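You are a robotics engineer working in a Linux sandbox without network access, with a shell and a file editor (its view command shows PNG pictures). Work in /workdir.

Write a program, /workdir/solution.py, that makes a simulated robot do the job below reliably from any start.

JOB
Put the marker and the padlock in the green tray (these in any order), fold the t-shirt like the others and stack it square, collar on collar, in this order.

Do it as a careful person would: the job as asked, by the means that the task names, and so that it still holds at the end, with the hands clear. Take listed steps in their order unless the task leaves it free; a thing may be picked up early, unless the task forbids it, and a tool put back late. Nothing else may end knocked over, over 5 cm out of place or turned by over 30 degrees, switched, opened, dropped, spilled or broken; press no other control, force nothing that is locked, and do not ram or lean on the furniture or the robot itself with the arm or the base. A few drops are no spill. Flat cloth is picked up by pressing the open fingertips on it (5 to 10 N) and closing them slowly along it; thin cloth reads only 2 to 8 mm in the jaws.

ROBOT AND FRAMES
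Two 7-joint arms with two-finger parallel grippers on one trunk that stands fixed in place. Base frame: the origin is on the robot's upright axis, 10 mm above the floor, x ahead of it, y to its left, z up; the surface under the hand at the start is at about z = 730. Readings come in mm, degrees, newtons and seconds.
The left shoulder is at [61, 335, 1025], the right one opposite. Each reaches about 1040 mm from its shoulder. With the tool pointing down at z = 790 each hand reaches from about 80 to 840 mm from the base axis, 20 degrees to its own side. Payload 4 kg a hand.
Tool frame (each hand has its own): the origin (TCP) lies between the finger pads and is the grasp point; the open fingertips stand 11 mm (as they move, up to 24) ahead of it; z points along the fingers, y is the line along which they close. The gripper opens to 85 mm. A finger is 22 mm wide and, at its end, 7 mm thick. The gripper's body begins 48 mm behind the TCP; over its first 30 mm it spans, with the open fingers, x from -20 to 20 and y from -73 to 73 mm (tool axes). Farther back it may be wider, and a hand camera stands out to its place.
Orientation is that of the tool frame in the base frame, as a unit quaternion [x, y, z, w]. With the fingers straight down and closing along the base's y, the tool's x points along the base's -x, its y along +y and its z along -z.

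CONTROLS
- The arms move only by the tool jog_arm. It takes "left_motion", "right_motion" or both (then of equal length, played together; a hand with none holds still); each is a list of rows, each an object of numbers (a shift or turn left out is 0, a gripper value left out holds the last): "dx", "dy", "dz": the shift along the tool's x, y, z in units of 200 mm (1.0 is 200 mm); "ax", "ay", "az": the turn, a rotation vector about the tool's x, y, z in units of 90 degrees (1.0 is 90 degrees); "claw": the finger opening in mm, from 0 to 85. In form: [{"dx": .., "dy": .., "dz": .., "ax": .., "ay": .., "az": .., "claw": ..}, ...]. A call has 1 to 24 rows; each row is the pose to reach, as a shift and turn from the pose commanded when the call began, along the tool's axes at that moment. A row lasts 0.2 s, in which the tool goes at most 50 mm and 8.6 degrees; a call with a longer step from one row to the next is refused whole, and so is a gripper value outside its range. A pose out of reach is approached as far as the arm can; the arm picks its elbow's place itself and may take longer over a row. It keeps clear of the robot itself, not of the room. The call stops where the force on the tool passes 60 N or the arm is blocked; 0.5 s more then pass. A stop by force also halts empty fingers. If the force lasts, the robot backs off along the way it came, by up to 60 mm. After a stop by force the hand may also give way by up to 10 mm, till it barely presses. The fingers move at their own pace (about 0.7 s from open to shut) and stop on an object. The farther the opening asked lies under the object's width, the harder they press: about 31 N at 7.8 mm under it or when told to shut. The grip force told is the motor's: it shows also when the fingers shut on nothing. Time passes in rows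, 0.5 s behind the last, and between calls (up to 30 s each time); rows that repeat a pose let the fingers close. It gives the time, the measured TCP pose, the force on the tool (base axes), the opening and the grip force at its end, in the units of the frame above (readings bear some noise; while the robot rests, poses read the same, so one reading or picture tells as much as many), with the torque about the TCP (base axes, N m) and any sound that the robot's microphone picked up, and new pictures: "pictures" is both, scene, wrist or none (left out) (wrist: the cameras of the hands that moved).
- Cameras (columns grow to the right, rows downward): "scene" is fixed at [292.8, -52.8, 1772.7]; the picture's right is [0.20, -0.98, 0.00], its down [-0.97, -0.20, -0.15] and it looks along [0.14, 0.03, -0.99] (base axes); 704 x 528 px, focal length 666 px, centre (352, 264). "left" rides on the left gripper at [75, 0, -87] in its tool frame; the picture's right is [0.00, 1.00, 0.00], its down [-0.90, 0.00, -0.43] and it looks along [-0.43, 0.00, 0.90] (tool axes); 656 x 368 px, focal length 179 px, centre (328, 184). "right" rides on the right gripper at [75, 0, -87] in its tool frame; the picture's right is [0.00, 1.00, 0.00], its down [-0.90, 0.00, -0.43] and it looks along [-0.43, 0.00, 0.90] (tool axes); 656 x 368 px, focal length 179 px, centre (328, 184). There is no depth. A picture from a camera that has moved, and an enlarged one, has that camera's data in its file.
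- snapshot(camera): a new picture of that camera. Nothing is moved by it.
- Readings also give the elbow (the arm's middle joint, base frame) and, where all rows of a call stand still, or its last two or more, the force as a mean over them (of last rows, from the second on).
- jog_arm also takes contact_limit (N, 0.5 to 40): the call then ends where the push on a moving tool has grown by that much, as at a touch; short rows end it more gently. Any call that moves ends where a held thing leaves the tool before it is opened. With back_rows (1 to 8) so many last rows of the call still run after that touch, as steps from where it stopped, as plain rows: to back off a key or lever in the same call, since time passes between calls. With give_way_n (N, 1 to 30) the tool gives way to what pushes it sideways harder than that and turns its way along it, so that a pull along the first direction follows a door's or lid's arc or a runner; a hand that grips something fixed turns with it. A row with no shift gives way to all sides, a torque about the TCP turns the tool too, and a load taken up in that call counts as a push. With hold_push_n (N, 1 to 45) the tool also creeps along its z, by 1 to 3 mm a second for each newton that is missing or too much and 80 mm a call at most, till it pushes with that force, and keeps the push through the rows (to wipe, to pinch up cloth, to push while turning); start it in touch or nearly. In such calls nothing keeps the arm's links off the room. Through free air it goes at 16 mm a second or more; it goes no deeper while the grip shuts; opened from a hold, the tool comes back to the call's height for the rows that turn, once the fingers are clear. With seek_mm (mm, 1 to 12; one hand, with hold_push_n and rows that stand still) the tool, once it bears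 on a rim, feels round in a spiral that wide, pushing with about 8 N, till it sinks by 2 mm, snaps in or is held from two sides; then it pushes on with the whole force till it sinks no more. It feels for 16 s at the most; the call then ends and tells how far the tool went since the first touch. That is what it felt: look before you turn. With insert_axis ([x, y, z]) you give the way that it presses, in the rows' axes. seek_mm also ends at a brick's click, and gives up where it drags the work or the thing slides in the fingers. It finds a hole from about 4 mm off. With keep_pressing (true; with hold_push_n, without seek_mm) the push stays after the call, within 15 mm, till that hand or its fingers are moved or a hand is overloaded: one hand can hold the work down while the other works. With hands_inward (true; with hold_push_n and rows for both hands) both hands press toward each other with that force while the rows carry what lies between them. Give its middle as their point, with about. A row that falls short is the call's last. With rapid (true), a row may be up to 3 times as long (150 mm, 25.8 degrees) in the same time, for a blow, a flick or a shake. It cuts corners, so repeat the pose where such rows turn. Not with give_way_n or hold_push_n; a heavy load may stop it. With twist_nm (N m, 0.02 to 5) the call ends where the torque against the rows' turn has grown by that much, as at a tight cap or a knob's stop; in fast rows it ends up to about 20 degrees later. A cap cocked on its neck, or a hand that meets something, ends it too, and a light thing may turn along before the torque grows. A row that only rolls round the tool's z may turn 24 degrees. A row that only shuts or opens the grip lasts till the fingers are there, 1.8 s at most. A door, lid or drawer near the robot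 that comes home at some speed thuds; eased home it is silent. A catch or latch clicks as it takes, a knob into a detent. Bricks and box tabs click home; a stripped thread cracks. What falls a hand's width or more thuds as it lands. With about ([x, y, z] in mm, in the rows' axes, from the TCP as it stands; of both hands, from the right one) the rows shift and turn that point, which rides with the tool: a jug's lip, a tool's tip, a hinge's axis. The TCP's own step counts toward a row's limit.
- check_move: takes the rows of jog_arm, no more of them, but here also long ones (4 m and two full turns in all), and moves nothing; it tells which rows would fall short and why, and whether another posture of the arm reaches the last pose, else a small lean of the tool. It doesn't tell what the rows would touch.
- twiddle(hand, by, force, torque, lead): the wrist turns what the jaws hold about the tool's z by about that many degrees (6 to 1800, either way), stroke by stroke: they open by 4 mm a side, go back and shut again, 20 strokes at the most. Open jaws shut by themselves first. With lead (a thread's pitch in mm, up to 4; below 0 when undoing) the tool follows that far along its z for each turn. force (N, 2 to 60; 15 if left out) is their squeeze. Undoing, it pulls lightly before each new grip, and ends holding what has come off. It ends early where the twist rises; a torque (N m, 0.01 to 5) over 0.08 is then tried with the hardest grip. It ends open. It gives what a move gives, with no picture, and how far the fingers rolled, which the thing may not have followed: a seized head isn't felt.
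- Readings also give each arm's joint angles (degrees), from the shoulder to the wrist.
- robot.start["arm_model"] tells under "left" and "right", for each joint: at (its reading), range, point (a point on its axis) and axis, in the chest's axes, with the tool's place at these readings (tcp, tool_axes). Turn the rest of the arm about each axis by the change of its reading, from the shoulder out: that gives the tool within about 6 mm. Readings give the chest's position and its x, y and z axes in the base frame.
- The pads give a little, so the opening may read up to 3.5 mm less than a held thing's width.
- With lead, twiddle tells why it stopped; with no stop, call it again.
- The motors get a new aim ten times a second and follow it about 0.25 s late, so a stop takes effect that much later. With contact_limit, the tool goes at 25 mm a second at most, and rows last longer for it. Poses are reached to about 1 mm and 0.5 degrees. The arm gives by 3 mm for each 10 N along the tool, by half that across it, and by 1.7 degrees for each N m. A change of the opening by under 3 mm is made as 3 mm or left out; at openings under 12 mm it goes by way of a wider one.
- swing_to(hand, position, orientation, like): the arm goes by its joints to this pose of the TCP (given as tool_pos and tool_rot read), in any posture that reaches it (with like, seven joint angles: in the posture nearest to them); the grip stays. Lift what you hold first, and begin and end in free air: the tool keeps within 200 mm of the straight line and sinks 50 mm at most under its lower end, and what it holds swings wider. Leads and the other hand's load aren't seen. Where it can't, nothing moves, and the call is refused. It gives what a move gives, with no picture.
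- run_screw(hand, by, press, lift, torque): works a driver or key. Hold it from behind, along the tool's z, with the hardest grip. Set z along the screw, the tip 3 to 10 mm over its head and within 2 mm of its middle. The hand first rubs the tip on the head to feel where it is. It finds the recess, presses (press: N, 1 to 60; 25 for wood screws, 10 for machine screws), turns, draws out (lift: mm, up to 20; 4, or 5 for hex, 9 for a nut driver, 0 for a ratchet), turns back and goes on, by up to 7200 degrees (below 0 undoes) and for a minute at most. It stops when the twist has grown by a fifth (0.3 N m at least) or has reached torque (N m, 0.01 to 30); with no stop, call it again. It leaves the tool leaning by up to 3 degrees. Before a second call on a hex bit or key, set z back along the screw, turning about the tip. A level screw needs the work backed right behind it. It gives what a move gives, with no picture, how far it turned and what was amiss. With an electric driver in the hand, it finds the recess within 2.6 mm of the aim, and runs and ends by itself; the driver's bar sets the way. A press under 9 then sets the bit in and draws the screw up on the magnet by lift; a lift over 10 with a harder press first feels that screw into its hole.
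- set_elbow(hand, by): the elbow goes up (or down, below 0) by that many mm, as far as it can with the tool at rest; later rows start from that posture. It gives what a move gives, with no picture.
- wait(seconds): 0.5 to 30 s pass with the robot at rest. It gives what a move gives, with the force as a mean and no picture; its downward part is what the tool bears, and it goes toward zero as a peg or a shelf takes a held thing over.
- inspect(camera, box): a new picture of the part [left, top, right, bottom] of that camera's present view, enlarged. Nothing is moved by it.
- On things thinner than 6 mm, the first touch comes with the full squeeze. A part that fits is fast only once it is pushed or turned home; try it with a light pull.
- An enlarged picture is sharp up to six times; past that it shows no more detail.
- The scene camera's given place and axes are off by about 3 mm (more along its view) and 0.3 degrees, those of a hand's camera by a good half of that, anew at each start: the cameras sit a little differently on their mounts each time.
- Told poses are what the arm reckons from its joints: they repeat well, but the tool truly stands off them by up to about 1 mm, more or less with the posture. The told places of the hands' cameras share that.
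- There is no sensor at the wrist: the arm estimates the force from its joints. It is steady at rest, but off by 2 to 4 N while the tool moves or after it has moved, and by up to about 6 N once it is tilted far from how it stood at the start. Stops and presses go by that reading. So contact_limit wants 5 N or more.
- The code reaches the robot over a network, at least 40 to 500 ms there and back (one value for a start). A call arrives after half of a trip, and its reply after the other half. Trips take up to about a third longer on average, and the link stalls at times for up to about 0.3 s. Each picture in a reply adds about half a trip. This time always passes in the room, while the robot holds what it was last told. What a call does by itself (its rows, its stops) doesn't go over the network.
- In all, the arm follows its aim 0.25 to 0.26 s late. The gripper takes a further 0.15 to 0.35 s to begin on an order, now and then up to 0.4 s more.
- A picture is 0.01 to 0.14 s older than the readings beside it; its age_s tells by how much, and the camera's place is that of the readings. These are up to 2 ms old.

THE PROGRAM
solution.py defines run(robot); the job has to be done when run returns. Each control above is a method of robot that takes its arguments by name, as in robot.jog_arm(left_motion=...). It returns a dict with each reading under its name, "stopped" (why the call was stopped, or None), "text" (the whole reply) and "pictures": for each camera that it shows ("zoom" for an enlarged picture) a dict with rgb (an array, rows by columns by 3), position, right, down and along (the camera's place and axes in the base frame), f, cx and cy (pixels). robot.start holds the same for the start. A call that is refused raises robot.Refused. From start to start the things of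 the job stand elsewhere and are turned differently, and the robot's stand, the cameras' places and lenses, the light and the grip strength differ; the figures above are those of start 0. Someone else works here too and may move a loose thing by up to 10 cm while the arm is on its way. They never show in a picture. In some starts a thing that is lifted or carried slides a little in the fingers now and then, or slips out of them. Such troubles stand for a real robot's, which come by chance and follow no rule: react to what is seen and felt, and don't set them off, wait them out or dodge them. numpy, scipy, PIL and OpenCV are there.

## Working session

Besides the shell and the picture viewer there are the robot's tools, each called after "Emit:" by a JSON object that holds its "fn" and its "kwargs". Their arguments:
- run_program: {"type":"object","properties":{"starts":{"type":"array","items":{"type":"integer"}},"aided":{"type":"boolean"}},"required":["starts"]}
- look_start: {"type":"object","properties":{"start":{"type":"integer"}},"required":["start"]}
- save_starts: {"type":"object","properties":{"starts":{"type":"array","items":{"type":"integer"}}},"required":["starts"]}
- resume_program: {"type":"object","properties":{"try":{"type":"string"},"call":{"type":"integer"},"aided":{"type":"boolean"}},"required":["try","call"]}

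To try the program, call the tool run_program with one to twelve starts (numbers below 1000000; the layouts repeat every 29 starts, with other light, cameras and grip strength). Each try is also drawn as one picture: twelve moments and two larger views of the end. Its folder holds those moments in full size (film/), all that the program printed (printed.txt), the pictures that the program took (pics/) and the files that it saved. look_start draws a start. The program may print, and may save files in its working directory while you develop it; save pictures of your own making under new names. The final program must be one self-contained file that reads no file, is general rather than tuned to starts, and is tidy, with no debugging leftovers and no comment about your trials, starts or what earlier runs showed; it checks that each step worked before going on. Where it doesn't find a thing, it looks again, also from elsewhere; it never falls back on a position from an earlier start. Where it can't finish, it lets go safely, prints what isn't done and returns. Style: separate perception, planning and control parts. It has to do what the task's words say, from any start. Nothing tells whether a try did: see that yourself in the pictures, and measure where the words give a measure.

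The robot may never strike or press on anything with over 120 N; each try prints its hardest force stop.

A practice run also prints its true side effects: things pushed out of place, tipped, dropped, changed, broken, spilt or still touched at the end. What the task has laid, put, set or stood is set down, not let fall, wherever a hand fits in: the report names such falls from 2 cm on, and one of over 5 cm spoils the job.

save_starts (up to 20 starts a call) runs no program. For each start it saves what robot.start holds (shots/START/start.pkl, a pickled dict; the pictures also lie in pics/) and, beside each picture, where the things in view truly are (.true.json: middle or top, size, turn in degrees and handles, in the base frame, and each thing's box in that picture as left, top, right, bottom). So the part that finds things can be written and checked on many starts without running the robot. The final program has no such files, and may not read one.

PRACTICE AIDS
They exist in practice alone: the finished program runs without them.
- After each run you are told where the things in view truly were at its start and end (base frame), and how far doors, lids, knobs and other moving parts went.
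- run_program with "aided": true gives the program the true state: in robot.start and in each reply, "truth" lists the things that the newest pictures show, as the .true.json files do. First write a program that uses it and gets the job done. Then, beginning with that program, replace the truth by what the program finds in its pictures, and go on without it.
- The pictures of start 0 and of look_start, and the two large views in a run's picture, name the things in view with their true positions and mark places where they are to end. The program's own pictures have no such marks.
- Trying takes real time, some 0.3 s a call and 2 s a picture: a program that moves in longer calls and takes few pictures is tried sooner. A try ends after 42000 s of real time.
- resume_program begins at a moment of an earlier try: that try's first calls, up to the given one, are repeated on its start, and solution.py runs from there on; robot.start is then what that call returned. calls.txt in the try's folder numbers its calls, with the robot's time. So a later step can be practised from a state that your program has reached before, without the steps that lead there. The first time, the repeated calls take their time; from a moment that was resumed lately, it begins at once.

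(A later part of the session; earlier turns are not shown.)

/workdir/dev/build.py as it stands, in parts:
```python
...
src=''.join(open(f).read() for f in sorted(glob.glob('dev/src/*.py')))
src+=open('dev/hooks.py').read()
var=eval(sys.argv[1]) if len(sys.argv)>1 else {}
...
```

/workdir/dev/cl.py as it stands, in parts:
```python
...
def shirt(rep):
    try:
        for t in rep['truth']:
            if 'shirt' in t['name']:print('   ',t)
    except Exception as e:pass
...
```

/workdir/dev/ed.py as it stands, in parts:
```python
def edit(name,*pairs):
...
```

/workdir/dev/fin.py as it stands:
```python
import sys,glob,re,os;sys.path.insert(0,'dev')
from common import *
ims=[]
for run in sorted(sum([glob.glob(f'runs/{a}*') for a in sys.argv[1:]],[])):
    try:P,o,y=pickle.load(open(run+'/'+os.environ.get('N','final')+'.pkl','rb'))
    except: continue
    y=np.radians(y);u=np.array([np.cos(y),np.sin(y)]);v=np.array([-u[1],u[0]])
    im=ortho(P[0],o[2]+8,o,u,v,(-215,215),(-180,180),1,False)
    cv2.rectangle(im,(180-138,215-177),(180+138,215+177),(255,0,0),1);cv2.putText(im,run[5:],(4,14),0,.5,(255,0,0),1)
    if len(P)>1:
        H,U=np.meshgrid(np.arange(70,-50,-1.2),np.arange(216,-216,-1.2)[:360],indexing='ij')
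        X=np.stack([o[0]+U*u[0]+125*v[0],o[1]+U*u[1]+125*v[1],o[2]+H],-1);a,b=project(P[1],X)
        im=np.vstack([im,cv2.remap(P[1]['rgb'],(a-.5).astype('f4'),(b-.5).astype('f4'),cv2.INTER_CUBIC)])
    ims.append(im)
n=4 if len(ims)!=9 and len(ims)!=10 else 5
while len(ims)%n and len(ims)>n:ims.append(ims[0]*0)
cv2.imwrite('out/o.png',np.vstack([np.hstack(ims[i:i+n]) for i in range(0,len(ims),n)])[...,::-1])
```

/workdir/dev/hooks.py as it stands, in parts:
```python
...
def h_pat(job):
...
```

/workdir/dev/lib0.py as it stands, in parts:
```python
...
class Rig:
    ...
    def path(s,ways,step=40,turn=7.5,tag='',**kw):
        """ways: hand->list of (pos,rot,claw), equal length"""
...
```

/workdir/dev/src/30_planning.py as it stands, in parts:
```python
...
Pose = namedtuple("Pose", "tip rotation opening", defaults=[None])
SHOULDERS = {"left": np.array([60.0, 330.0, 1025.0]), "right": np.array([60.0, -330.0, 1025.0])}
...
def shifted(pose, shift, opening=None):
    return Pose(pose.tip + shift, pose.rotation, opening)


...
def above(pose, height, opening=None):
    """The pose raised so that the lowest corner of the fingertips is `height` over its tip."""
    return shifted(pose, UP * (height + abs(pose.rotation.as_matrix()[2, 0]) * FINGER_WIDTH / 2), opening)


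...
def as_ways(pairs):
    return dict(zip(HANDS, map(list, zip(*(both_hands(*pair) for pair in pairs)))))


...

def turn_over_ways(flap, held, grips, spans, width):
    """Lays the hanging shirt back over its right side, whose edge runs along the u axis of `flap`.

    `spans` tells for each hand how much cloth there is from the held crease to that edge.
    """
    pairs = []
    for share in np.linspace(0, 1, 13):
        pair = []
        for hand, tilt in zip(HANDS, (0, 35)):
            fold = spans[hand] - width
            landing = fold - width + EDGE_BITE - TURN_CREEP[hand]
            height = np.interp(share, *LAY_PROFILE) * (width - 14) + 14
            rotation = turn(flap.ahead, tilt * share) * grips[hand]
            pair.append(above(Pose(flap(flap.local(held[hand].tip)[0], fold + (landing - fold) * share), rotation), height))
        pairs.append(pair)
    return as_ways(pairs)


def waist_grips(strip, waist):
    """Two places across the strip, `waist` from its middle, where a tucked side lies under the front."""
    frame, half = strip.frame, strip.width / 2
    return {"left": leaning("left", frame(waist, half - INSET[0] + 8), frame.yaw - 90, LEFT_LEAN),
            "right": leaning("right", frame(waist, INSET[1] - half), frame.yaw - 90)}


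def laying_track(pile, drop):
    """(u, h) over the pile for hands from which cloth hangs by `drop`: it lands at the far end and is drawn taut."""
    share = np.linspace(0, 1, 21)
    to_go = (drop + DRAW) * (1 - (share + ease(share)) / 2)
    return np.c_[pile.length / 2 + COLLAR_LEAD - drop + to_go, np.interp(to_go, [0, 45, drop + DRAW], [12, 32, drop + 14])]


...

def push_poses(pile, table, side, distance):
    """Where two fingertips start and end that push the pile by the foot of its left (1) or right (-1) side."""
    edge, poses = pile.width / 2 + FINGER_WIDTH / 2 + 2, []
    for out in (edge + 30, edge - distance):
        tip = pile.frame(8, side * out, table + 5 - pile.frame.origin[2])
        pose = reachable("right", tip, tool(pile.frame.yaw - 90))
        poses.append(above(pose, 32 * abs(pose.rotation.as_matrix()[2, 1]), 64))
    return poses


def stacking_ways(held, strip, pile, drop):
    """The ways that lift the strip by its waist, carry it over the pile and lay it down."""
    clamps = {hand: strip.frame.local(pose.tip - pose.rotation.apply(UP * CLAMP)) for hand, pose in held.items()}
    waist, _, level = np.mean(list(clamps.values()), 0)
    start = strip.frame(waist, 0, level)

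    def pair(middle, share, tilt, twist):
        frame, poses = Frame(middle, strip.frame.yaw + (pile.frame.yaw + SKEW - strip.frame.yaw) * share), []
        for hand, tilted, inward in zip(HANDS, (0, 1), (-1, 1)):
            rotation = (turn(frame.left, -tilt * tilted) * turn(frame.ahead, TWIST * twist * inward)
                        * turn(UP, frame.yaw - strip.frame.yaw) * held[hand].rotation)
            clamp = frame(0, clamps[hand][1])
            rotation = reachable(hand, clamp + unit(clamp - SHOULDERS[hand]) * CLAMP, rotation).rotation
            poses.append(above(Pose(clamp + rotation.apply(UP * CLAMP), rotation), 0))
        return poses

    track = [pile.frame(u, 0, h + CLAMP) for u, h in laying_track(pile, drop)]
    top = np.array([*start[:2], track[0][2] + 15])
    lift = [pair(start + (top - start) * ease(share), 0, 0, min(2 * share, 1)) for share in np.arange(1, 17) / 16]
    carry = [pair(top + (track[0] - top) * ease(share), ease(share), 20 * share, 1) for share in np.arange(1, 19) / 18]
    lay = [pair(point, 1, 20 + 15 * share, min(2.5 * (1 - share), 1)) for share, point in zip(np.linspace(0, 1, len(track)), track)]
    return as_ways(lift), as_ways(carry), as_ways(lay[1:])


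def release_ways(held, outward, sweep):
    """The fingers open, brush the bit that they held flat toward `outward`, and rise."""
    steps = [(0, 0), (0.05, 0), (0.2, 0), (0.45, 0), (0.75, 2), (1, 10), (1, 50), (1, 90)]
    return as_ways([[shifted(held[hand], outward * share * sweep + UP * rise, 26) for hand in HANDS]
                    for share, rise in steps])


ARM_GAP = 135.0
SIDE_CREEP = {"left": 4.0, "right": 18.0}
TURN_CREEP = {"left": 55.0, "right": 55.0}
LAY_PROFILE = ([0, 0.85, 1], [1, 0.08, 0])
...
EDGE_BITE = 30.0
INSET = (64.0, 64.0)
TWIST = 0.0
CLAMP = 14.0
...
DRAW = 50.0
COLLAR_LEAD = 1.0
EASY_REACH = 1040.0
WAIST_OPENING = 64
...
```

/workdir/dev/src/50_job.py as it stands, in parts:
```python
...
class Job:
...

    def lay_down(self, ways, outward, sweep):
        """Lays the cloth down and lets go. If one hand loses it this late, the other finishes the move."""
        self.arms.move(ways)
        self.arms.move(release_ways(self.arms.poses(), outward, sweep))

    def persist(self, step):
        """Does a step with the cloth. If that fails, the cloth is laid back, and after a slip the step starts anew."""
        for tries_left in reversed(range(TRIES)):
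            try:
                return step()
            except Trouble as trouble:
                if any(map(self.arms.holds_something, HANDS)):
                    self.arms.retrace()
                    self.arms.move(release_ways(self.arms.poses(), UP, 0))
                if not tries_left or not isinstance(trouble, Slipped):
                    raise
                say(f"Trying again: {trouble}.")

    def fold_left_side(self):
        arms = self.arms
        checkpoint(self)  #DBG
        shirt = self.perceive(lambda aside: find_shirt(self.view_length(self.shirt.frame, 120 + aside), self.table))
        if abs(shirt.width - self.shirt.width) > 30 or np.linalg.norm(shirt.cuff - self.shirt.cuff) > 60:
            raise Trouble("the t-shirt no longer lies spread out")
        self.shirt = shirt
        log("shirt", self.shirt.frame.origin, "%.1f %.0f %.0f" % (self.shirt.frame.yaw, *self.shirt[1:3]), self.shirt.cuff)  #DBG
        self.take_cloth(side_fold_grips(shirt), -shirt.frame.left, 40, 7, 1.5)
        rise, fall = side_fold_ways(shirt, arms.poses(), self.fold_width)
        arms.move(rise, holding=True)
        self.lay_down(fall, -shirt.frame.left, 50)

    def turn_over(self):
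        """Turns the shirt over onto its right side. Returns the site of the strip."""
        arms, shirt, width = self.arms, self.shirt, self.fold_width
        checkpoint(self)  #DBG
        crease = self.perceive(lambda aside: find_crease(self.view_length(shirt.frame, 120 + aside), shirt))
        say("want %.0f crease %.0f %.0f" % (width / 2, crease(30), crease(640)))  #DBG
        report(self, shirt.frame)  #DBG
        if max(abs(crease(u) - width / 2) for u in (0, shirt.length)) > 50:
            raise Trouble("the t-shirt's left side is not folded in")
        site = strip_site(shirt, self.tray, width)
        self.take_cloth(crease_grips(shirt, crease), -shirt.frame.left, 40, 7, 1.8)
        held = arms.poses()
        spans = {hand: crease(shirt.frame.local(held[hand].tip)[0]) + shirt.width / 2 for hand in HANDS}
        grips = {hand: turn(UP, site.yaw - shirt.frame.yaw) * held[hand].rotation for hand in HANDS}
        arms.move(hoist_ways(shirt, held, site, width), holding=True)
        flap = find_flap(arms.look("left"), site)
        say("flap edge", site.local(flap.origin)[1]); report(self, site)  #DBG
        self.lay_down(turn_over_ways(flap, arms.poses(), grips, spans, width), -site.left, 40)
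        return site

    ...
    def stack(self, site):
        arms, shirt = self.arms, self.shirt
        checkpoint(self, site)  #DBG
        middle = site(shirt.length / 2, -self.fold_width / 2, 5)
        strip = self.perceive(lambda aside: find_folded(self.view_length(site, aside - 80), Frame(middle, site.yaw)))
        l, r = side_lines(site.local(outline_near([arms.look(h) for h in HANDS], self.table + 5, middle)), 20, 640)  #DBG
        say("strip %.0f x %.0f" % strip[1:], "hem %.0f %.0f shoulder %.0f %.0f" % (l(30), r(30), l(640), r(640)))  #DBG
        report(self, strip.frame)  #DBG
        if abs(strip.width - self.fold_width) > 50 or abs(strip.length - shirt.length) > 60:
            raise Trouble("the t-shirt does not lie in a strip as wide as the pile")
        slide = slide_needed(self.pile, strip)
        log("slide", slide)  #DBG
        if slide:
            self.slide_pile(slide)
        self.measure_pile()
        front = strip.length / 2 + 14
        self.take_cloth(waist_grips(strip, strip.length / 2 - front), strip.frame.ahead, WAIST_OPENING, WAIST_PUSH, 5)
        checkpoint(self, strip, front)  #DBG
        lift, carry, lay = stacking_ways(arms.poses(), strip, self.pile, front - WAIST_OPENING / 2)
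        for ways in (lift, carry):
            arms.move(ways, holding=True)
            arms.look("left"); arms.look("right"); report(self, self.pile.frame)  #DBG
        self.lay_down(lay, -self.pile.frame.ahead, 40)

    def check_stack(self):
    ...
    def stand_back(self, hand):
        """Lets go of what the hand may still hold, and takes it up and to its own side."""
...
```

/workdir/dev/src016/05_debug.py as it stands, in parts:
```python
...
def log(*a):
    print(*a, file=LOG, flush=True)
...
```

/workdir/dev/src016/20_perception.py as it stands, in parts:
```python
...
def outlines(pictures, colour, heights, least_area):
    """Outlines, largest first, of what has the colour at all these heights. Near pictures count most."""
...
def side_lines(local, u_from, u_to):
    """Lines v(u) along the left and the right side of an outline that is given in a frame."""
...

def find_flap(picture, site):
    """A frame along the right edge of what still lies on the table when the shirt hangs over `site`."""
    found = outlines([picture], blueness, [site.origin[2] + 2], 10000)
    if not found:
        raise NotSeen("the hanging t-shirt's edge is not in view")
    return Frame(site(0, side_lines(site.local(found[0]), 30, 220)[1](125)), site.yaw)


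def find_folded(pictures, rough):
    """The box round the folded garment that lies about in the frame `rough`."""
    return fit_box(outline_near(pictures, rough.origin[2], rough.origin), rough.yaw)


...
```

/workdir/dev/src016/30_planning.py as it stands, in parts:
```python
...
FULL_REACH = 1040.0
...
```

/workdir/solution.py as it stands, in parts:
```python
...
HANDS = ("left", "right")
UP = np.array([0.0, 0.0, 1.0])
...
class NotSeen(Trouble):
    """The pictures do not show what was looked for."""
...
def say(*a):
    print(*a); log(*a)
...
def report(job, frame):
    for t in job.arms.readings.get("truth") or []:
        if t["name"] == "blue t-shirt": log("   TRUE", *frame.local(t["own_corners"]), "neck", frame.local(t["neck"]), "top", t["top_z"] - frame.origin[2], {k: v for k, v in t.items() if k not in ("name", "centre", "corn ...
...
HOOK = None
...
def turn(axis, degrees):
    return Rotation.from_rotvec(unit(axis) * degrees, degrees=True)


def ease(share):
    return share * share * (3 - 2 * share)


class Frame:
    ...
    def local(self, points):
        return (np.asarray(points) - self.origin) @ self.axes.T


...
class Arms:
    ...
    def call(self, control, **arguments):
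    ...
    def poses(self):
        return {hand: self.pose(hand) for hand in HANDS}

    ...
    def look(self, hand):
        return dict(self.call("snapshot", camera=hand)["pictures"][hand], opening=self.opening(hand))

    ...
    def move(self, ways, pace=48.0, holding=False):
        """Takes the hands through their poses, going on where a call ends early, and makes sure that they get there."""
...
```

```bash
cd /workdir; cat dev/mont.py; ls runs/017_start24/pics/*.png | tail -16 | xargs -n1 basename | tr '\n' ' '; ls runs/017_start24/film; ls runs/017_start6/pics/*.png | tail -16 | xargs -n1 basename | tr '\n' ' '; grep TRUE runs/017_start24/log.txt | cut -c1-200; grep TRUE runs/017_start6/log.txt | cut -c1-200; grep TRUE runs/017_start22/log.txt | cut -c1-200
```

```text
import sys,glob,cv2,numpy as np,os
# mont.py run cols pattern...
run=glob.glob(f'/workdir/runs/{sys.argv[1]}*')[0];cols=int(sys.argv[2])
fs=[]
for p in sys.argv[3:] or ['*']:
    fs+=sorted(glob.glob(f'{run}/pics/{p}.png')) if '/' not in p else sorted(glob.glob(f'{run}/{p}.png'))
if len(sys.argv)==3: fs=[f for f in fs if '000_' not in f]
ims=[]
W=min(704,int(os.environ.get("W",1500))//cols)
for f in fs:
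    im=cv2.imread(f)
    if f.endswith(('left.png','right.png')):im=im[::-1,::-1]
    im=cv2.resize(im,(W,int(im.shape[0]*W/im.shape[1])),interpolation=cv2.INTER_AREA)
    cv2.putText(im,os.path.basename(f)[:-4],(4,18),0,.6,(0,0,255),2);ims.append(im)
rows=[]
for k in range(0,len(ims),cols):
    r=ims[k:k+cols];H=max(i.shape[0] for i in r)
    r=[np.pad(i,((0,H-i.shape[0]),(0,0),(0,0))) for i in r]+[np.zeros((H,W,3),'u1')]*(cols-len(r))
    rows.append(np.hstack(r))
cv2.imwrite('/workdir/out/m.png',np.vstack(rows))
081_left.png 082_right.png 083_left.png 084_right.png 086_right.png 088_right.png 095_left.png 096_right.png 098_left.png 099_right.png 106_right.png 108_right.png 110_right.png 114_right.png 116_right.png 118_right.png 00_0s.png
01_14s.png
02_32s.png
03_44s.png
04_59s.png
05_76s.png
06_92s.png
07_111s.png
08_127s.png
09_146s.png
10_176s.png
11_188s.png
080_right.png 081_left.png 082_right.png 089_right.png 091_right.png 097_left.png 098_right.png 101_left.png 102_right.png 108_right.png 110_right.png 112_right.png 120_right.png 123_right.png 125_right.png 134_right.png    TRUE [   2. -250.    2.] [-1. 47. 18.] [549. -61.   8.] [ 549. -360.    2.] neck [677.   4.   2.] top 41.5 {'lies_open': 0.78}
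   TRUE [ 30. -99.   2.] [ 18.  69. 194.] [559.  54.  70.] [ 563. -184.    2.] neck [688.  73. 156.] top 289.5 {'lies_open': 0.38}
   TRUE [-340.   21.   -2.] [-335.  -52.   -2.] [192.  47.  14.] [199. -73.  -2.] neck [322.  -8.  -2.] top 29.5 {'lies_open': 0.53}
   TRUE [231. 483.  33.] [193. 376.  53.] [240. 420. 136.] [190. 411. 130.] neck [220. 436.  63.] top 391.5 {'lies_open': 0.08}
   TRUE [249.  41.  40.] [200. -14.  47.] [245.  -4. 116.] [194.  11. 141.] neck [223.   0.  84.] top 386.5 {'lies_open': 0.09}
   TRUE [152.  99.  -4.] [127. -32.  -1.] [ 82. -48.  15.] [65.  1.  3.] neck [146.  28.  -4.] top 46.5 {'lies_open': 0.27}
   TRUE [   3. -247.    2.] [11. 62. 34.] [560. -48.   8.] [ 549. -359.    2.] neck [680.   4.   2.] top 33.5 {'lies_open': 0.79}
   TRUE [  9. -75.   2.] [ 16.  48. 208.] [555.  47.  86.] [ 557. -186.    2.] neck [687.  72. 156.] top 297.5 {'lies_open': 0.38}
   TRUE [-344.    6.   -2.] [-339.  -52.   -4.] [199.  53.  -0.] [204. -95.  -4.] neck [328.  -1.  -4.] top 19.5 {'lies_open': 0.51}
   TRUE [174. 327.  61.] [197. 237.  45.] [240. 339. 154.] [196. 293. 131.] neck [261. 303.  53.] top 396.5 {'lies_open': 0.07}
   TRUE [203.  31.  57.] [226. -70.  31.] [268.  39. 146.] [211.  -9. 130.] neck [286.   6.  52.] top 389.5 {'lies_open': 0.07}
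   TRUE [121.  23.   1.] [142. -84.   8.] [66. 30. 22.] [74. -9.  3.] neck [159.  -4.  -1.] top 42.5 {'lies_open': 0.27}
   TRUE [   2. -245.    2.] [ 8. 63. 34.] [549. -66.   6.] [ 550. -359.    0.] neck [680.   4.   2.] top 39.5 {'lies_open': 0.78}
   TRUE [ 10. -73.   2.] [ 11.  49. 208.] [552.  58.  76.] [ 560. -178.    0.] neck [684.  75. 160.] top 293.5 {'lies_open': 0.38}
   TRUE [-344.   31.   -4.] [-347.  -57.   -4.] [198.  63.   8.] [204. -82.  -4.] neck [325. -10.  -4.] top 18.5 {'lies_open': 0.53}
   TRUE [211. 334.  54.] [232. 266.  50.] [265. 343. 154.] [205. 304. 134.] neck [269. 306.  46.] top 391.5 {'lies_open': 0.07}
   TRUE [223.  29.  50.] [227. -45.  32.] [281.  20. 146.] [200.  15. 130.] neck [290.  -3.  44.] top 383.5 {'lies_open': 0.07}
   TRUE [138.  29.   4.] [147. -65.   4.] [67. 37. 30.] [57. -3. 14.] neck [163.  -1.   0.] top 39.5 {'lies_open': 0.27}
```

```bash
cd /workdir; python - <<'E'
import cv2,numpy as np
rows=[]
for r,fs in (('24',['082_right','095_left','096_right']),('24',['081_left','098_left','099_right']),('6',['080_right','101_left','102_right'])):
    rows.append(np.hstack([cv2.imread(f'runs/017_start{r}/pics/{f}.png')[:300,108:548] for f in fs]))
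cv2.imwrite('out/m.png',np.vstack(rows))
E
```

```text
(no output)
```

View /workdir/out/m.png

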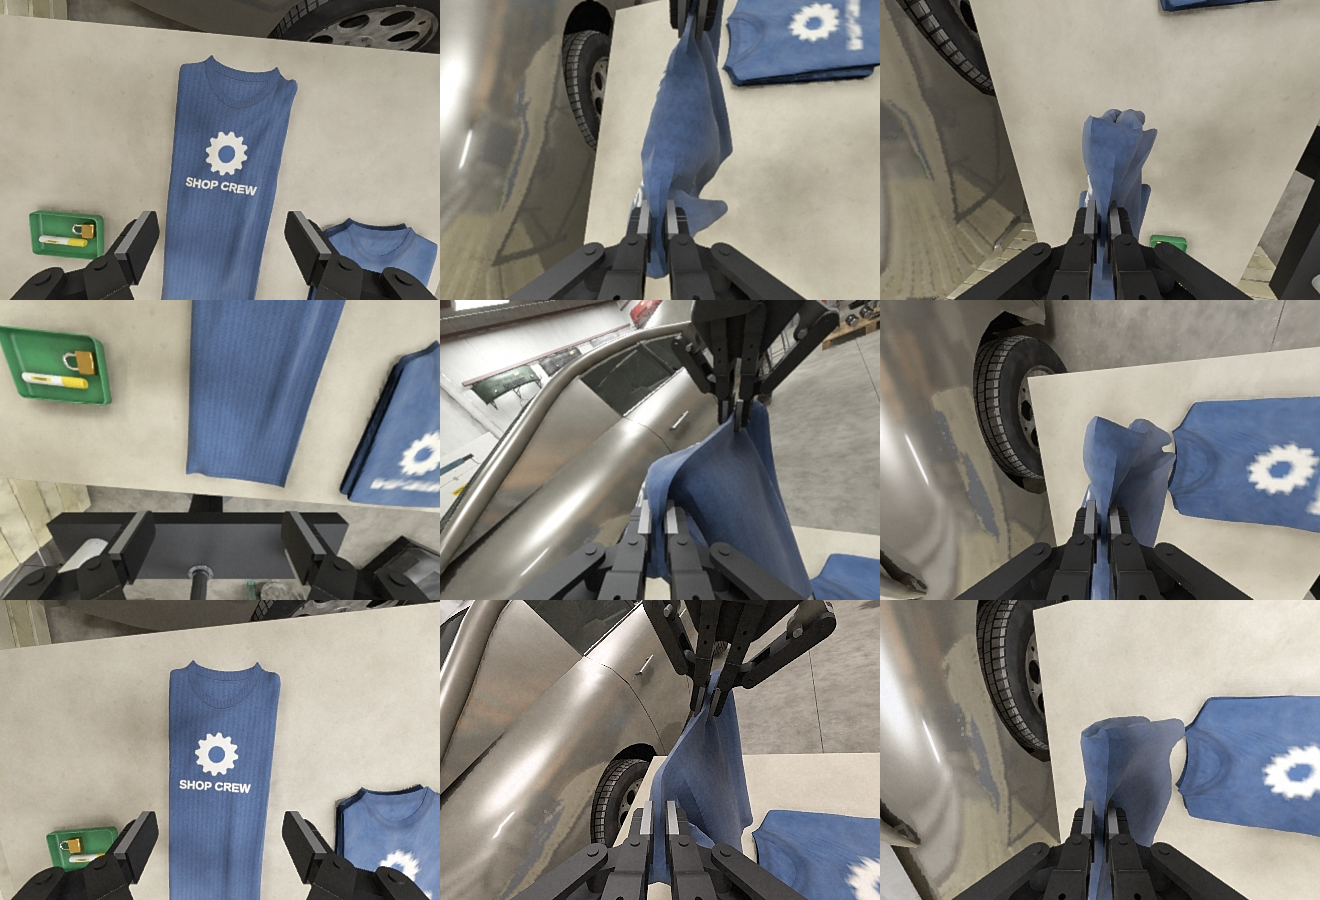

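```bash
cd /workdir; cat > dev/s2.py <<'E'
import sys,glob,re,numpy as np
np.set_printoptions(precision=0,suppress=True,linewidth=200)
print('run yaw | crease | fold1 Lcuff top | flap hemR cuffR neck | strip hem, shoulder | hemL hemR cuffs neck top')
for run in sorted(sum([glob.glob(f'runs/{a}*') for a in sys.argv[1:]],[])):
    t=open(run+'/log.txt').read()
    L=re.findall(r'TRUE.*',t)
    if len(L)<3 or '\nstrip' not in t: continue
    P=[np.array([[float(x) for x in g.split()] for g in re.findall(r'\[([-\d\. ]+)\]',l)]) for l in L]
    top=[float(re.findall(r'top ([\d.]+)',l)[0]) for l in L]
    yaw=float(re.findall(r'\nshirt \[.*?\] ([-\d.]+)',t)[0])
    cr=re.findall(r'want (\d+) crease (\d+) (\d+)',t)[0]
    fl=float(re.findall(r'flap edge ([-\d.]+)',t)[0])
    s=list(map(int,re.findall(r'\nstrip \d+ x \d+ hem (\S+) (\S+) shoulder (\S+) (\S+)',t)[0]))
    print('%-12s %4.0f |'%(run[5:],yaw),*cr,'| %4.0f %3.0f | %4.0f %4.0f %4.0f %3.0f |'%(P[0][2,1],top[0],fl,P[1][0,1],P[1][3,1],P[1][4,1]),'%4d w%d %4d w%d |'%(s[0],s[0]-s[1],s[2],s[2]-s[3]),'%4.0f %4.0f %4.0f %4.0f n%4.0f %3.0f'%(*P[2][:5,1],top[2]), '| hang', P[4][4] if len(P)>4 else '', 'end',P[-1][4][:2])
E
python dev/s2.py 015 016 017
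```

```text
run yaw | crease | fold1 Lcuff top | flap hemR cuffR neck | strip hem, shoulder | hemL hemR cuffs neck top
015_start2      6 | 136 125 134 |  -56  40 |  -87  -85 -207  45 |  -34 w272  -24 w262 |   26  -64   48  -94 n  -5  22 | hang [284.  20.  64.] end [157.  -3.]
015_start25    -5 | 136 138 134 |  -75  30 |  -82  -84 -195  55 |  -14 w272  -12 w275 |   25  -62   64  -82 n  -8  18 | hang  end [325.  -8.]
015_start7      4 | 136 137 130 |  -58  36 |  -93  -91 -222  43 |  -26 w271  -31 w269 |   24  -47   48  -89 n   1  20 | hang [267.  15.  62.] end [171. -12.]
016_start0      0 | 130 127 132 |  -64  44 | -105 -106 -224  46 |  -27 w254  -23 w250 |    3  -61   72 -118 n   2  20 | hang [372.  27.  70.] end [153.  29.]
016_start10     1 | 130 132 128 |  -59  38 | -106 -107 -214  45 |  -24 w259  -32 w254 |    5  -47   63  -99 n  -8  22 | hang [299.  14.  62.] end [165.  -5.]
016_start12     4 | 131 129 134 |  -72  38 | -101 -104 -222  47 |  -27 w263  -24 w243 |   10  -52   16 -114 n  -1  28 | hang [257.  30.  61.] end [163.  13.]
016_start13    -4 | 136 140 128 |  -33  36 |  -86  -91 -203  48 |  -15 w275  -28 w266 |   27  -63   54  -89 n  -9  16 | hang [355.  16.  64.] end [174.  -7.]
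016_start14     0 | 137 137 133 |  -47  34 |  -95  -95 -211  47 |  -34 w277  -44 w259 |   31  -57   57  -93 n  -3  22 | hang [284.  -2.  54.] end [171.  -1.]
016_start20    -2 | 136 142 138 |  -60  30 | -105 -110 -220  43 |  -38 w262  -42 w258 |    3  -59   53 -101 n  -1  24 | hang [307.  26.  58.] end [166.   3.]
016_start21    -1 | 131 130 126 |  -61  32 |  -94  -95 -215  50 |  -24 w256  -30 w254 |    2  -53   45 -105 n   0  18 | hang [270.  34.  54.] end [167.   3.]
016_start23     4 | 131 135 127 |  -56  38 | -102 -108 -214  48 |  -23 w264  -31 w260 |    7  -65   60  -89 n  -5  22 | hang [359.  42.  72.] end [174.   5.]
016_start25    -5 | 137 139 140 |  -54  42 |  -87  -88 -201  54 |  -26 w268  -17 w271 |   23  -64   63  -87 n  -1  18 | hang [302.  15.  65.] end [168.  -6.]
016_start3     -7 | 131 129 122 |  -60  40 | -103 -105 -210  51 |  -24 w259  -31 w254 |   11  -63   66 -104 n -11  22 | hang [287.   5.  40.] end [167.  -4.]
016_start4     -2 | 136 139 133 |  -43  38 |  -92  -93 -202  44 |  -23 w275  -31 w259 |   27  -58   46  -87 n -10  16 | hang [358.   7.  58.] end [168.  -5.]
016_start5      0 | 137 139 132 |  -32  34 |  -96  -98 -204  47 |  -31 w271  -42 w260 |   24  -61   42  -83 n -11  24 | hang [309.  32.  66.] end [167.  -2.]
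017_start0      0 | 135 137 137 |  -44  30 |   29  -75 -197  70 |   62 w231   84 w237 |  -25  -57   71 -140 n   6  40 | hang [253.  29.  76.] end [148.  22.]
017_start1     -3 | 136 137 137 |  -63  40 |  -79  -81 -188  73 |  -31 w278   -5 w267 |   28  -89   41  -89 n  -9  22 | hang [299.  -4.  54.] end [162.  -3.]
017_start12     4 | 136 138 137 |  -66  28 |  -70  -73 -189  72 |  -15 w259   -1 w261 |    6  -54   61  -98 n  -3  20 | hang [311.  19.  52.] end [166.   9.]
017_start16     7 | 136 142 139 |  -58  36 |  -74  -78 -197  67 |  -14 w262   -7 w254 |    4  -57   51 -109 n   1  20 | hang [306.  10.  52.] end [163.   5.]
017_start18    -5 | 136 138 136 |  -57  40 |  -74  -77 -188  73 |   -4 w269   -2 w265 |    8  -89   41  -97 n  -4  20 | hang [281.  26.  54.] end [166.   2.]
017_start2      6 | 136 133 136 |  -52  42 |  -73  -73 -181  70 |  -28 w258   -6 w266 |   12  -60   61  -92 n  -3  26 | hang  end [234. 292.]
017_start22    -4 | 137 141 130 |  -66  40 |  -70  -73 -178  75 |    3 w278   -9 w266 |   31  -57   63  -82 n -10  18 | hang [290.  -3.  44.] end [163.  -1.]
017_start24    -6 | 137 148 128 |  -61  42 |  -87  -99 -184  73 |   -2 w271  -21 w280 |   21  -52   47  -73 n  -8  30 | hang [223.   0.  84.] end [146.  28.]
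017_start5      0 | 137 139 132 |  -51  36 |  -77  -79 -188  71 |  -12 w269  -20 w259 |   10  -56   70  -94 n  -5  20 | hang [316.  26.  59.] end [167.   3.]
017_start6      5 | 137 140 140 |  -48  34 |  -72  -75 -186  72 |  -15 w263   -3 w265 |    6  -52   53  -95 n  -1  20 | hang [286.   6.  52.] end [159.  -4.]
017_start8     -7 | 136 136 137 |  -53  38 |  -58  -60 -175  76 |   -3 w264    7 w267 |    8  -57   53  -95 n  -5  18 | hang [315.  15.  56.] end [158.  11.]
017_start9     -1 | 137 140 132 |  -57  36 |  -76  -79 -193  68 |   -8 w288   -9 w275 |   29  -65   52  -76 n -10  22 | hang [307.  19.  58.] end [168.  -3.]
```

```bash
cd /workdir; cp -r dev/src dev/src017; tail -1 runs/017_start24/states.txt | cut -c1-30;  tail -1 runs/016_start12/states.txt | cut -c1-30; tail -1 runs/016_start0/states.txt | cut -c1-30; tail -1 runs/017_start6/states.txt | cut -c1-30; sed -n 70,75p runs/017_start24/calls.txt | cut -c1-120; nproc
```

```text
72 stack dict(table=729.5,shir
75 stack dict(table=733.5,shir
75 stack dict(table=728.5,shir
75 stack dict(table=740.5,shir
70 137.2 s jog_arm
71 141.1 s jog_arm
72 141.9 s jog_arm
73 145.9 s jog_arm
74 146.0 s snapshot
75 146.1 s snapshot
2
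```

```bash
cd /workdir; python - <<'E'
import sys;sys.path.insert(0,'dev')
from ed import edit
edit('20_perception.py',('def find_flap','def find_folded','''def find_flap(pictures, site, shirt):
    """For each hand, how far to the left of `site` the side seam lies that stays on the table under the hanging shirt."""
    seen = []
    for picture in pictures:
        pieces = [site.local(piece) for piece in outlines([picture], blueness, [site.origin[2] + 2], 3000)]
        seen.append([piece for piece in pieces if piece[:, 1].max() > -shirt.width / 2])
    if not all(seen):
        raise NotSeen("the hanging t-shirt's edge is not in view")
    at_hem = side_lines(np.vstack(seen[0]), 30, 220)[1](90)
    at_sleeve = np.vstack(seen[1])[:, 1].min() + shirt.cuff[1] - shirt.width / 2
    log("flap edge %.1f %.1f" % (at_hem, at_sleeve))  #DBG
    return {"left": at_hem, "right": np.clip(at_sleeve, at_hem - 15, at_hem + 25)}


'''))
edit('30_planning.py',
('def turn_over_ways','def waist_grips','''def turn_over_ways(site, seam, held, grips, spans, width):
    """Lays the hanging shirt back over its right side.

    For each hand, `seam` is where that side's edge lies, and `spans` how much cloth there is from the grip to it.
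    """
    pairs = []
    for share in np.linspace(0, 1, 13):
        pair = []
        for hand, tilt in zip(HANDS, (0, 35)):
            fold = seam[hand] + spans[hand] - width
            landing = fold - width + EDGE_BITE - TURN_CREEP[hand]
            height = np.interp(share, *LAY_PROFILE) * (width - 14) + 14
            rotation = turn(site.ahead, tilt * share) * grips[hand]
            pair.append(above(Pose(site(site.local(held[hand].tip)[0], fold + (landing - fold) * share), rotation), height))
        pairs.append(pair)
    return as_ways(pairs)


'''),
('def laying_track','def push_poses','''def laying_track(pile, drop, draw):
    """(u, h) over the pile for hands from which cloth hangs by `drop`: it lands `draw` too far and is drawn taut."""
    share = np.linspace(0, 1, 21)
    to_go = (drop + draw) * (1 - (share + ease(share)) / 2)
    return np.c_[pile.length / 2 + COLLAR_LEAD - drop + to_go, np.interp(to_go, [0, 45, drop + draw], [LAY_END, 32, drop + 14])]


def left_reach(pile, drop, draw, slide=0.0):
    """How far from its shoulder the left hand starts to lay cloth on the pile, once that is slid to the left."""
    u, h = laying_track(pile, drop, draw)[0]
    return np.linalg.norm(pile.frame(u, pile.width / 2 - INSET[0] + slide, h) - SHOULDERS["left"]) + CLAMP


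def slide_needed(pile, strip):
    """How far the pile has to come toward the strip for the left hand to reach well over its far end."""
    gap = pile.frame.local(strip.frame(np.array([-strip.length / 2, 0]), -strip.width / 2))[:, 1].min() - pile.width / 2
    slides = [0.0, *np.arange(25.0, gap - 40, 5.0)]
    return min(slides, key=lambda slide: max(left_reach(pile, strip.length / 2 - 20, DRAW, slide), EASY_REACH))


'''),
('''            rotation = (turn(frame.left, -tilt * tilted) * turn(frame.ahead, TWIST * twist * inward)
                        * turn(UP, frame.yaw - strip.frame.yaw) * held[hand].rotation)
            clamp = frame(0, clamps[hand][1])''',
'''            rotation = turn(frame.left, -tilt * tilted) * turn(UP, frame.yaw - strip.frame.yaw - CUP * twist * inward) * held[hand].rotation
            clamp = frame(0, clamps[hand][1] - SPREAD * twist * inward)'''),
('''    track = [pile.frame(u, 0, h + CLAMP) for u, h in laying_track(pile, drop)]''',
'''    draw = min(np.arange(DRAW, 0, -5), key=lambda draw: max(left_reach(pile, drop, draw), FULL_REACH))
    log("draw", draw)  #DBG
    track = [pile.frame(u, 0, h + CLAMP) for u, h in laying_track(pile, drop, draw)]'''),
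('TWIST = 0.0','CUP = 0.0\nSPREAD = 0.0\nLAY_END = 12.0\nFULL_REACH = 1042.0'),
('EASY_REACH = 1040.0','EASY_REACH = 1030.0'))
edit('50_job.py',
('''        flap = find_flap(arms.look("left"), site)
        say("flap edge", site.local(flap.origin)[1]); report(self, site)  #DBG
        self.lay_down(turn_over_ways(flap, arms.poses(), grips, spans, width), -site.left, 40)''',
'''        seam = find_flap([arms.look(hand) for hand in HANDS], site, shirt)
        report(self, site)  #DBG
        self.lay_down(turn_over_ways(site, seam, arms.poses(), grips, spans, width), -site.left, 40)'''))
open('dev/hooks.py','a').write('''
def peek(job, tag, cam="right"):
    job.arms.call("snapshot", camera=cam)
    for t in job.arms.readings.get("truth") or []:
        if t["name"] == "blue t-shirt": say(tag, *job.pile.frame.local(t["own_corners"]).astype(int), "neck", job.pile.frame.local(t["neck"]).astype(int))
def h_stack(job):
    arms = job.arms; strip, front = job.extra; arms.shut = dict.fromkeys(HANDS, True)
    lift, carry, lay = stacking_ways(arms.poses(), strip, job.pile, front - WAIST_OPENING / 2)
    arms.move(lift, holding=True); peek(job, "lift")
    arms.move(carry, holding=True); peek(job, "carry")
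    for _ in range(WAITS): arms.call("wait", seconds=0.5); peek(job, "wait")
    arms.move(lay); peek(job, "lay"); arms.look("left")
    arms.move(release_ways(arms.poses(), -job.pile.frame.ahead, 40)); peek(job, "rel")
    job.stand_back("left")
    with suppress(Trouble): job.check_stack()
    h_pat(job)
WAITS = 0
''')
E
cat > dev/rs.py <<'E'
# rs.py RUN "dict(...)" [line]
import sys,subprocess
run=sys.argv[1];L=open(f'runs/{run}/states.txt').read().strip().split('\n')[int(sys.argv[3]) if len(sys.argv)>3 else -1]
subprocess.run([sys.executable,'dev/build.py'])
n,_,st=L.split(' ',2)
v=dict(HOOK='h_stack');v.update(eval(sys.argv[2]))
open('solution.py','a').write(f'\nRESUME={st!r}\nglobals().update({v!r});say({v!r})\n');print('call',n)
E
python dev/rs.py 017_start24 "dict(CUP=15,WAITS=3,INSET=(56,68))"
```

```text
call 72
```

Emit:
{"fn": "resume_program", "kwargs": {"try": "017_start24", "call": 72, "aided": true}}

```text
start 24: the program ran to its end; ended at 189 s after 31 calls; force stops 0; side effects: none; picture: runs/018_start24/film.png
truly, at the start (base frame, mm): marker middle [443.0, 327.0, 740.0], turned -138.0 degrees; finds top [562.0, 257.0, 734.0], turned -95.0 degrees; padlock middle [343.0, 341.0, 738.0], turned -38.0 degrees; blue t-shirt middle [661.0, -143.0, 733.0], its own corners (two of the hem, then the upper outer ends) [[273.0, -358.0, 732.0], [318.0, 138.0, 732.0], [875.0, 201.0, 732.0], [810.0, -520.0, 732.0]], the middle of its top edge [973.0, -172.0, 732.0], 100% lying open; green tray middle [562.0, 257.0, 745.0], turned -95.0 degrees
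truly, at the end (base frame, mm): marker middle [542.0, 275.0, 744.0], turned -96.0 degrees; finds top [562.0, 257.0, 734.0], turned -95.0 degrees; padlock middle [575.0, 217.0, 742.0], turned -5.0 degrees; blue t-shirt middle [407.0, -539.0, 787.0], its own corners (two of the hem, then the upper outer ends) [[578.0, -488.0, 771.0], [534.0, -611.0, 783.0], [479.0, -601.0, 799.0], [484.0, -565.0, 781.0]], the middle of its top edge [576.0, -555.0, 771.0], 28% lying open; folded blue t-shirt middle [421.0, -557.0, 760.0], turned -94.0 degrees; folded blue t-shirt middle [439.0, -554.0, 740.0], turned -97.0 degrees; green tray middle [562.0, 257.0, 745.0], turned -95.0 degrees
{'HOOK': 'h_stack', 'CUP': 15, 'WAITS': 3, 'INSET': (56, 68)}
lift [240 484  33] [198 373  52] [224 404 135] [204 422 126] neck [242 440  62]
carry [274  34  47] [196   1  52] [221  -3 122] [208  32 141] neck [245  23  86]
wait [274  33  48] [197   2  53] [221  -3 122] [208  33 142] neck [245  23  86]
wait [273  33  48] [197   2  53] [221  -3 122] [208  33 142] neck [245  23  86]
wait [273  33  48] [197   2  53] [221  -3 122] [208  33 142] neck [245  23  86]
lay [152  80  -4] [116 -43   9] [ 62 -39  22] [63 -2  4] neck [159   8  -4]
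rel [151  82  -4] [117 -43   7] [ 62 -38  23] [63 -2  5] neck [154  15  -4]
stacked [-3.  5.  8.] 3.1 352 287
over [ 25. 104.] [  5. -91.] ends 17 1
```

```bash
cd /workdir; ls runs/018_start24/pics/*.png | xargs -n1 basename | tr '\n' ' '; python dev/fin.py 018; python - <<'E'
import cv2,numpy as np,glob
fs=sorted(glob.glob('runs/018_start24/pics/*.png'));fs=[f for f in fs if '000_' not in f]
k=[i for i,f in enumerate(fs) if 'left' in f][-1]
a=np.vstack([cv2.imread(fs[k])[:265],cv2.imread(fs[k-1])[:265]])
cv2.imwrite('out/m.png',np.hstack([cv2.imread('out/o.png'),a]))
E
ls runs/018_start24/film; grep -n "wall" runs/018_start24/log.txt | awk '{print $2,$3,$4,$5,$6}' | head -16
```

```text
096_right.png 098_right.png 100_right.png 102_right.png 105_right.png 107_right.png 108_left.png 111_right.png 114_right.png 117_right.png 119_right.png 122_right.png 125_right.png 127_right.png 00_0s.png
01_14s.png
02_32s.png
03_44s.png
04_59s.png
05_76s.png
06_92s.png
07_111s.png
08_127s.png
09_146s.png
10_172s.png
11_189s.png
move<h_stack<<lambda> 16 t=145.7 wall 826
peek<h_stack<<lambda> t=145.7 wall 829 
move<h_stack<<lambda> 18 t=150.1 wall 931
peek<h_stack<<lambda> t=150.1 wall 934 
h_stack<<lambda> t=151.3 wall 959 
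peek<h_stack<<lambda> t=151.3 wall 961 
h_stack<<lambda> t=152.5 wall 985 
peek<h_stack<<lambda> t=152.5 wall 988 
h_stack<<lambda> t=153.7 wall 1016 
peek<h_stack<<lambda> t=153.7 wall 1019 
move<h_stack<<lambda> 20 t=158.8 wall 1156
peek<h_stack<<lambda> t=158.8 wall 1159 
look<h_stack<<lambda> t=158.8 wall 1164 
move<h_stack<<lambda> 8 t=162.7 wall 1241
peek<h_stack<<lambda> t=162.7 wall 1242 
move<travel<stand_back<h_stack<<lambda> 14 t=166.3 wall 1244
```

View /workdir/out/m.png

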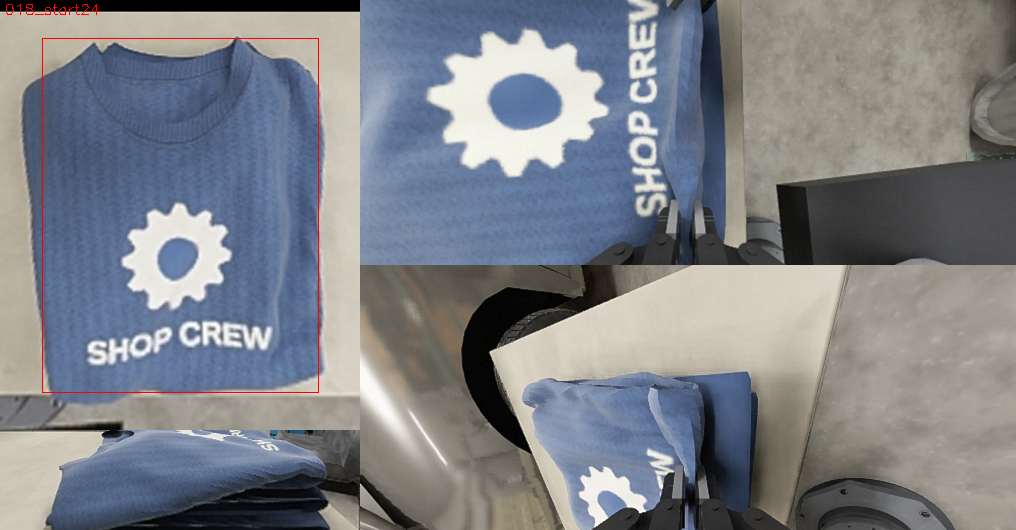

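```bash
cd /workdir; sed -n 82,87p runs/018_start24/calls.txt; cat >> dev/hooks.py <<'E'
def h_rel(job):
    arms = job.arms; arms.shut = dict.fromkeys(HANDS, True); held = arms.poses(); out = -job.pile.frame.ahead
    say([job.pile.frame.local(held[h].tip) for h in HANDS], [held[h].rotation.apply(UP) @ job.pile.frame.axes.T * 100 for h in HANDS])
    arms.move(as_ways([[shifted(held[h], out * s[0] + UP * s[1], s[2]) for h, s in zip(HANDS, pair)] for pair in zip(*REL)])); peek(job, "rel")
    job.stand_back("left")
    with suppress(Trouble): job.check_stack()
    h_pat(job)
E
python dev/rs.py 017_start24 "dict(HOOK='h_rel',REL=[[(0,0,26),(0,3,26),(6,10,26),(18,12,26),(30,12,26),(40,14,26),(40,50,26),(40,90,26)],[(0,0,26),(2,0,26),(8,0,26),(18,0,26),(30,2,26),(40,10,26),(40,50,26),(40,90,26)]])"
```

```text
82 153.8 s snapshot
83 158.8 s jog_arm
84 158.9 s snapshot
85 159.0 s snapshot
86 162.7 s jog_arm
87 162.8 s snapshot
call 72
```

Emit:
{"fn": "resume_program", "kwargs": {"try": "018_start24", "call": 83, "aided": true}}

```text
start 24: the program ran to its end; ended at 190 s after 18 calls; force stops 0; side effects: none; picture: runs/019_start24/film.png
truly, at the start (base frame, mm): marker middle [443.0, 327.0, 740.0], turned -138.0 degrees; finds top [562.0, 257.0, 734.0], turned -95.0 degrees; padlock middle [343.0, 341.0, 738.0], turned -38.0 degrees; blue t-shirt middle [661.0, -143.0, 733.0], its own corners (two of the hem, then the upper outer ends) [[273.0, -358.0, 732.0], [318.0, 138.0, 732.0], [875.0, 201.0, 732.0], [810.0, -520.0, 732.0]], the middle of its top edge [973.0, -172.0, 732.0], 100% lying open; green tray middle [562.0, 257.0, 745.0], turned -95.0 degrees
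truly, at the end (base frame, mm): marker middle [542.0, 275.0, 744.0], turned -96.0 degrees; finds top [562.0, 257.0, 734.0], turned -95.0 degrees; padlock middle [575.0, 217.0, 742.0], turned -5.0 degrees; blue t-shirt middle [409.0, -540.0, 787.0], its own corners (two of the hem, then the upper outer ends) [[579.0, -490.0, 771.0], [534.0, -611.0, 784.0], [480.0, -602.0, 798.0], [484.0, -565.0, 780.0]], the middle of its top edge [580.0, -563.0, 771.0], 28% lying open; folded blue t-shirt middle [421.0, -557.0, 760.0], turned -94.0 degrees; folded blue t-shirt middle [439.0, -554.0, 740.0], turned -97.0 degrees; green tray middle [562.0, 257.0, 745.0], turned -95.0 degrees
{'HOOK': 'h_rel', 'REL': [[(0, 0, 26), (0, 3, 26), (6, 10, 26), (18, 12, 26), (30, 12, 26), (40, 14, 26), (40, 50, 26), (40, 90, 26)], [(0, 0, 26), (2, 0, 26), (8, 0, 26), (18, 0, 26), (30, 2, 26), (40, 10, 26), (40, 50, 26), (40, 90, 26)]]}
[array([-144.,   82.,   20.]), array([-144.,  -71.,   15.])] [array([ -0., -40., -92.]), array([ 57.,  -3., -82.])]
rel [152  80  -4] [117 -43   8] [ 63 -39  22] [63 -2  4] neck [159   8  -4]
stacked [2. 4. 8.] 2.4 357 286
over [ 22. 120.] [ 5. 70.] ends 11 3
```

```bash
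cd /workdir; python dev/fin.py 018 019
```

```text
(no output)
```

View /workdir/out/o.png

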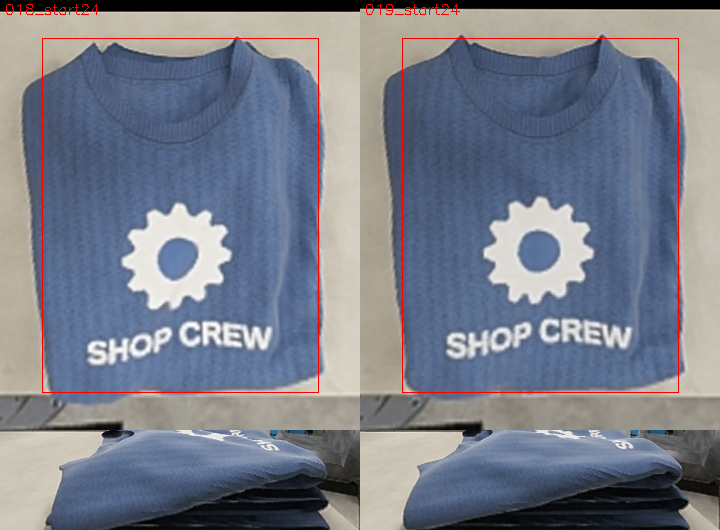

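```bash
cd /workdir; python - <<'E'
import sys;sys.path.insert(0,'dev')
from ed import edit
edit('30_planning.py',
('def release_ways','ARM_GAP = ','''def release_ways(held, sweep, clearances=(0, 0)):
    """The fingers open, rise by their clearance, brush the bit that they held over along `sweep`, and leave."""
    steps = [(0, 0, 0), (0.05, 0.3, 0), (0.2, 0.9, 0), (0.45, 1, 0), (0.75, 1, 2), (1, 1, 10), (1, 0, 50), (1, 0, 90)]
    return as_ways([[shifted(held[hand], sweep * swept + UP * (clearance * cleared + rise), 26)
                     for hand, clearance in zip(HANDS, clearances)] for swept, cleared, rise in steps])


'''),('CUP = 0.0','CUP = 15.0'),('COLLAR_LEAD = 1.0','COLLAR_LEAD = 0.0'))
edit('50_job.py',
('def lay_down(self, ways, outward, sweep):','def lay_down(self, ways, sweep, clearances=(0, 0)):'),
('release_ways(self.arms.poses(), outward, sweep)','release_ways(self.arms.poses(), sweep, clearances)'),
('release_ways(self.arms.poses(), UP, 0)','release_ways(self.arms.poses(), np.zeros(3))'),
('self.lay_down(fall, -shirt.frame.left, 50)','self.lay_down(fall, -50 * shirt.frame.left)'),
('-site.left, 40)','-40 * site.left)'),
('self.lay_down(lay, -self.pile.frame.ahead, 40)','self.lay_down(lay, -40 * self.pile.frame.ahead, (11, 0))'))
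s=open('dev/hooks.py').read().replace('release_ways(arms.poses(), -job.pile.frame.ahead, 40)','release_ways(arms.poses(), -40 * job.pile.frame.ahead, (11, 0))');open('dev/hooks.py','w').write(s)
E
python dev/build.py; python -c "import solution"; cat dev/dry.py | head -40
```

```text
import sys;sys.path[:0]=['dev','.']
from common import load,shirt_frame
from solution import *
def ln(p):return np.degrees(np.arccos(min(1,-p.rotation.apply(UP)[2])))
def info(w):
    a=Arms.__new__(Arms);a.pose=lambda h:w[h][0]
    n=len(a.rows_along({h:x[1:] for h,x in w.items()},48)['left'])+1
    return '%2d:'%n+'/'.join('%4.0f,%2.0f'%(max(np.linalg.norm(p.tip-SHOULDERS[h]) for p in w[h]),ln(w[h][-1])) for h in HANDS)
L=[]
for s in range(29):
    d,T=load(s);o,u,v=shirt_frame(T);z=T['green tray']['foot_top_z'][0];F=Frame([*o,z],bearing(u))
    sh=Shirt(F,703,498,np.array([531,379.]));tray=Box(Frame(F(232,390),F.yaw-90),180,120);pile=Box(Frame(F(168,-440,35),F.yaw+1),353,276);W=272
    g=side_fold_grips(sh);w1=side_fold_ways(sh,g,W)[0]
    cr=np.polynomial.Polynomial([141,0]);g2=crease_grips(sh,cr);site=strip_site(sh,tray,W)
    w2=hoist_ways(sh,g2,site,W);w3=turn_over_ways(Frame(site(0,-70),site.yaw),{h:w2[h][-1] for h in HANDS},{h:g2[h].rotation for h in HANDS},dict(left=390,right=390),W)
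    strip=Box(Frame(site(351,-138),site.yaw),703,W);sl=slide_needed(pile,strip);pile=pile._replace(frame=Frame(pile.frame(0,sl),pile.frame.yaw))
    g3=waist_grips(strip,-14);a,b,c=stacking_ways(g3,strip,pile,335)
    L.append((o[1],f"{s:2d} g1 {ln(g['right']):2.0f} {info(w1)} g2 {ln(g2['right']):2.0f} {info(w2)} {info(w3)} site{F.local(site.origin)[:2]} sl {sl:3.0f} gap {pile.frame.local(site(350,-W))[1]-138:3.0f} g3 {ln(g3['left']):2.0f} {ln(g3['right']):2.0f} {info(a)} {info(b)} {info(c)}"))
for _,l in sorted(L):print(l)
```

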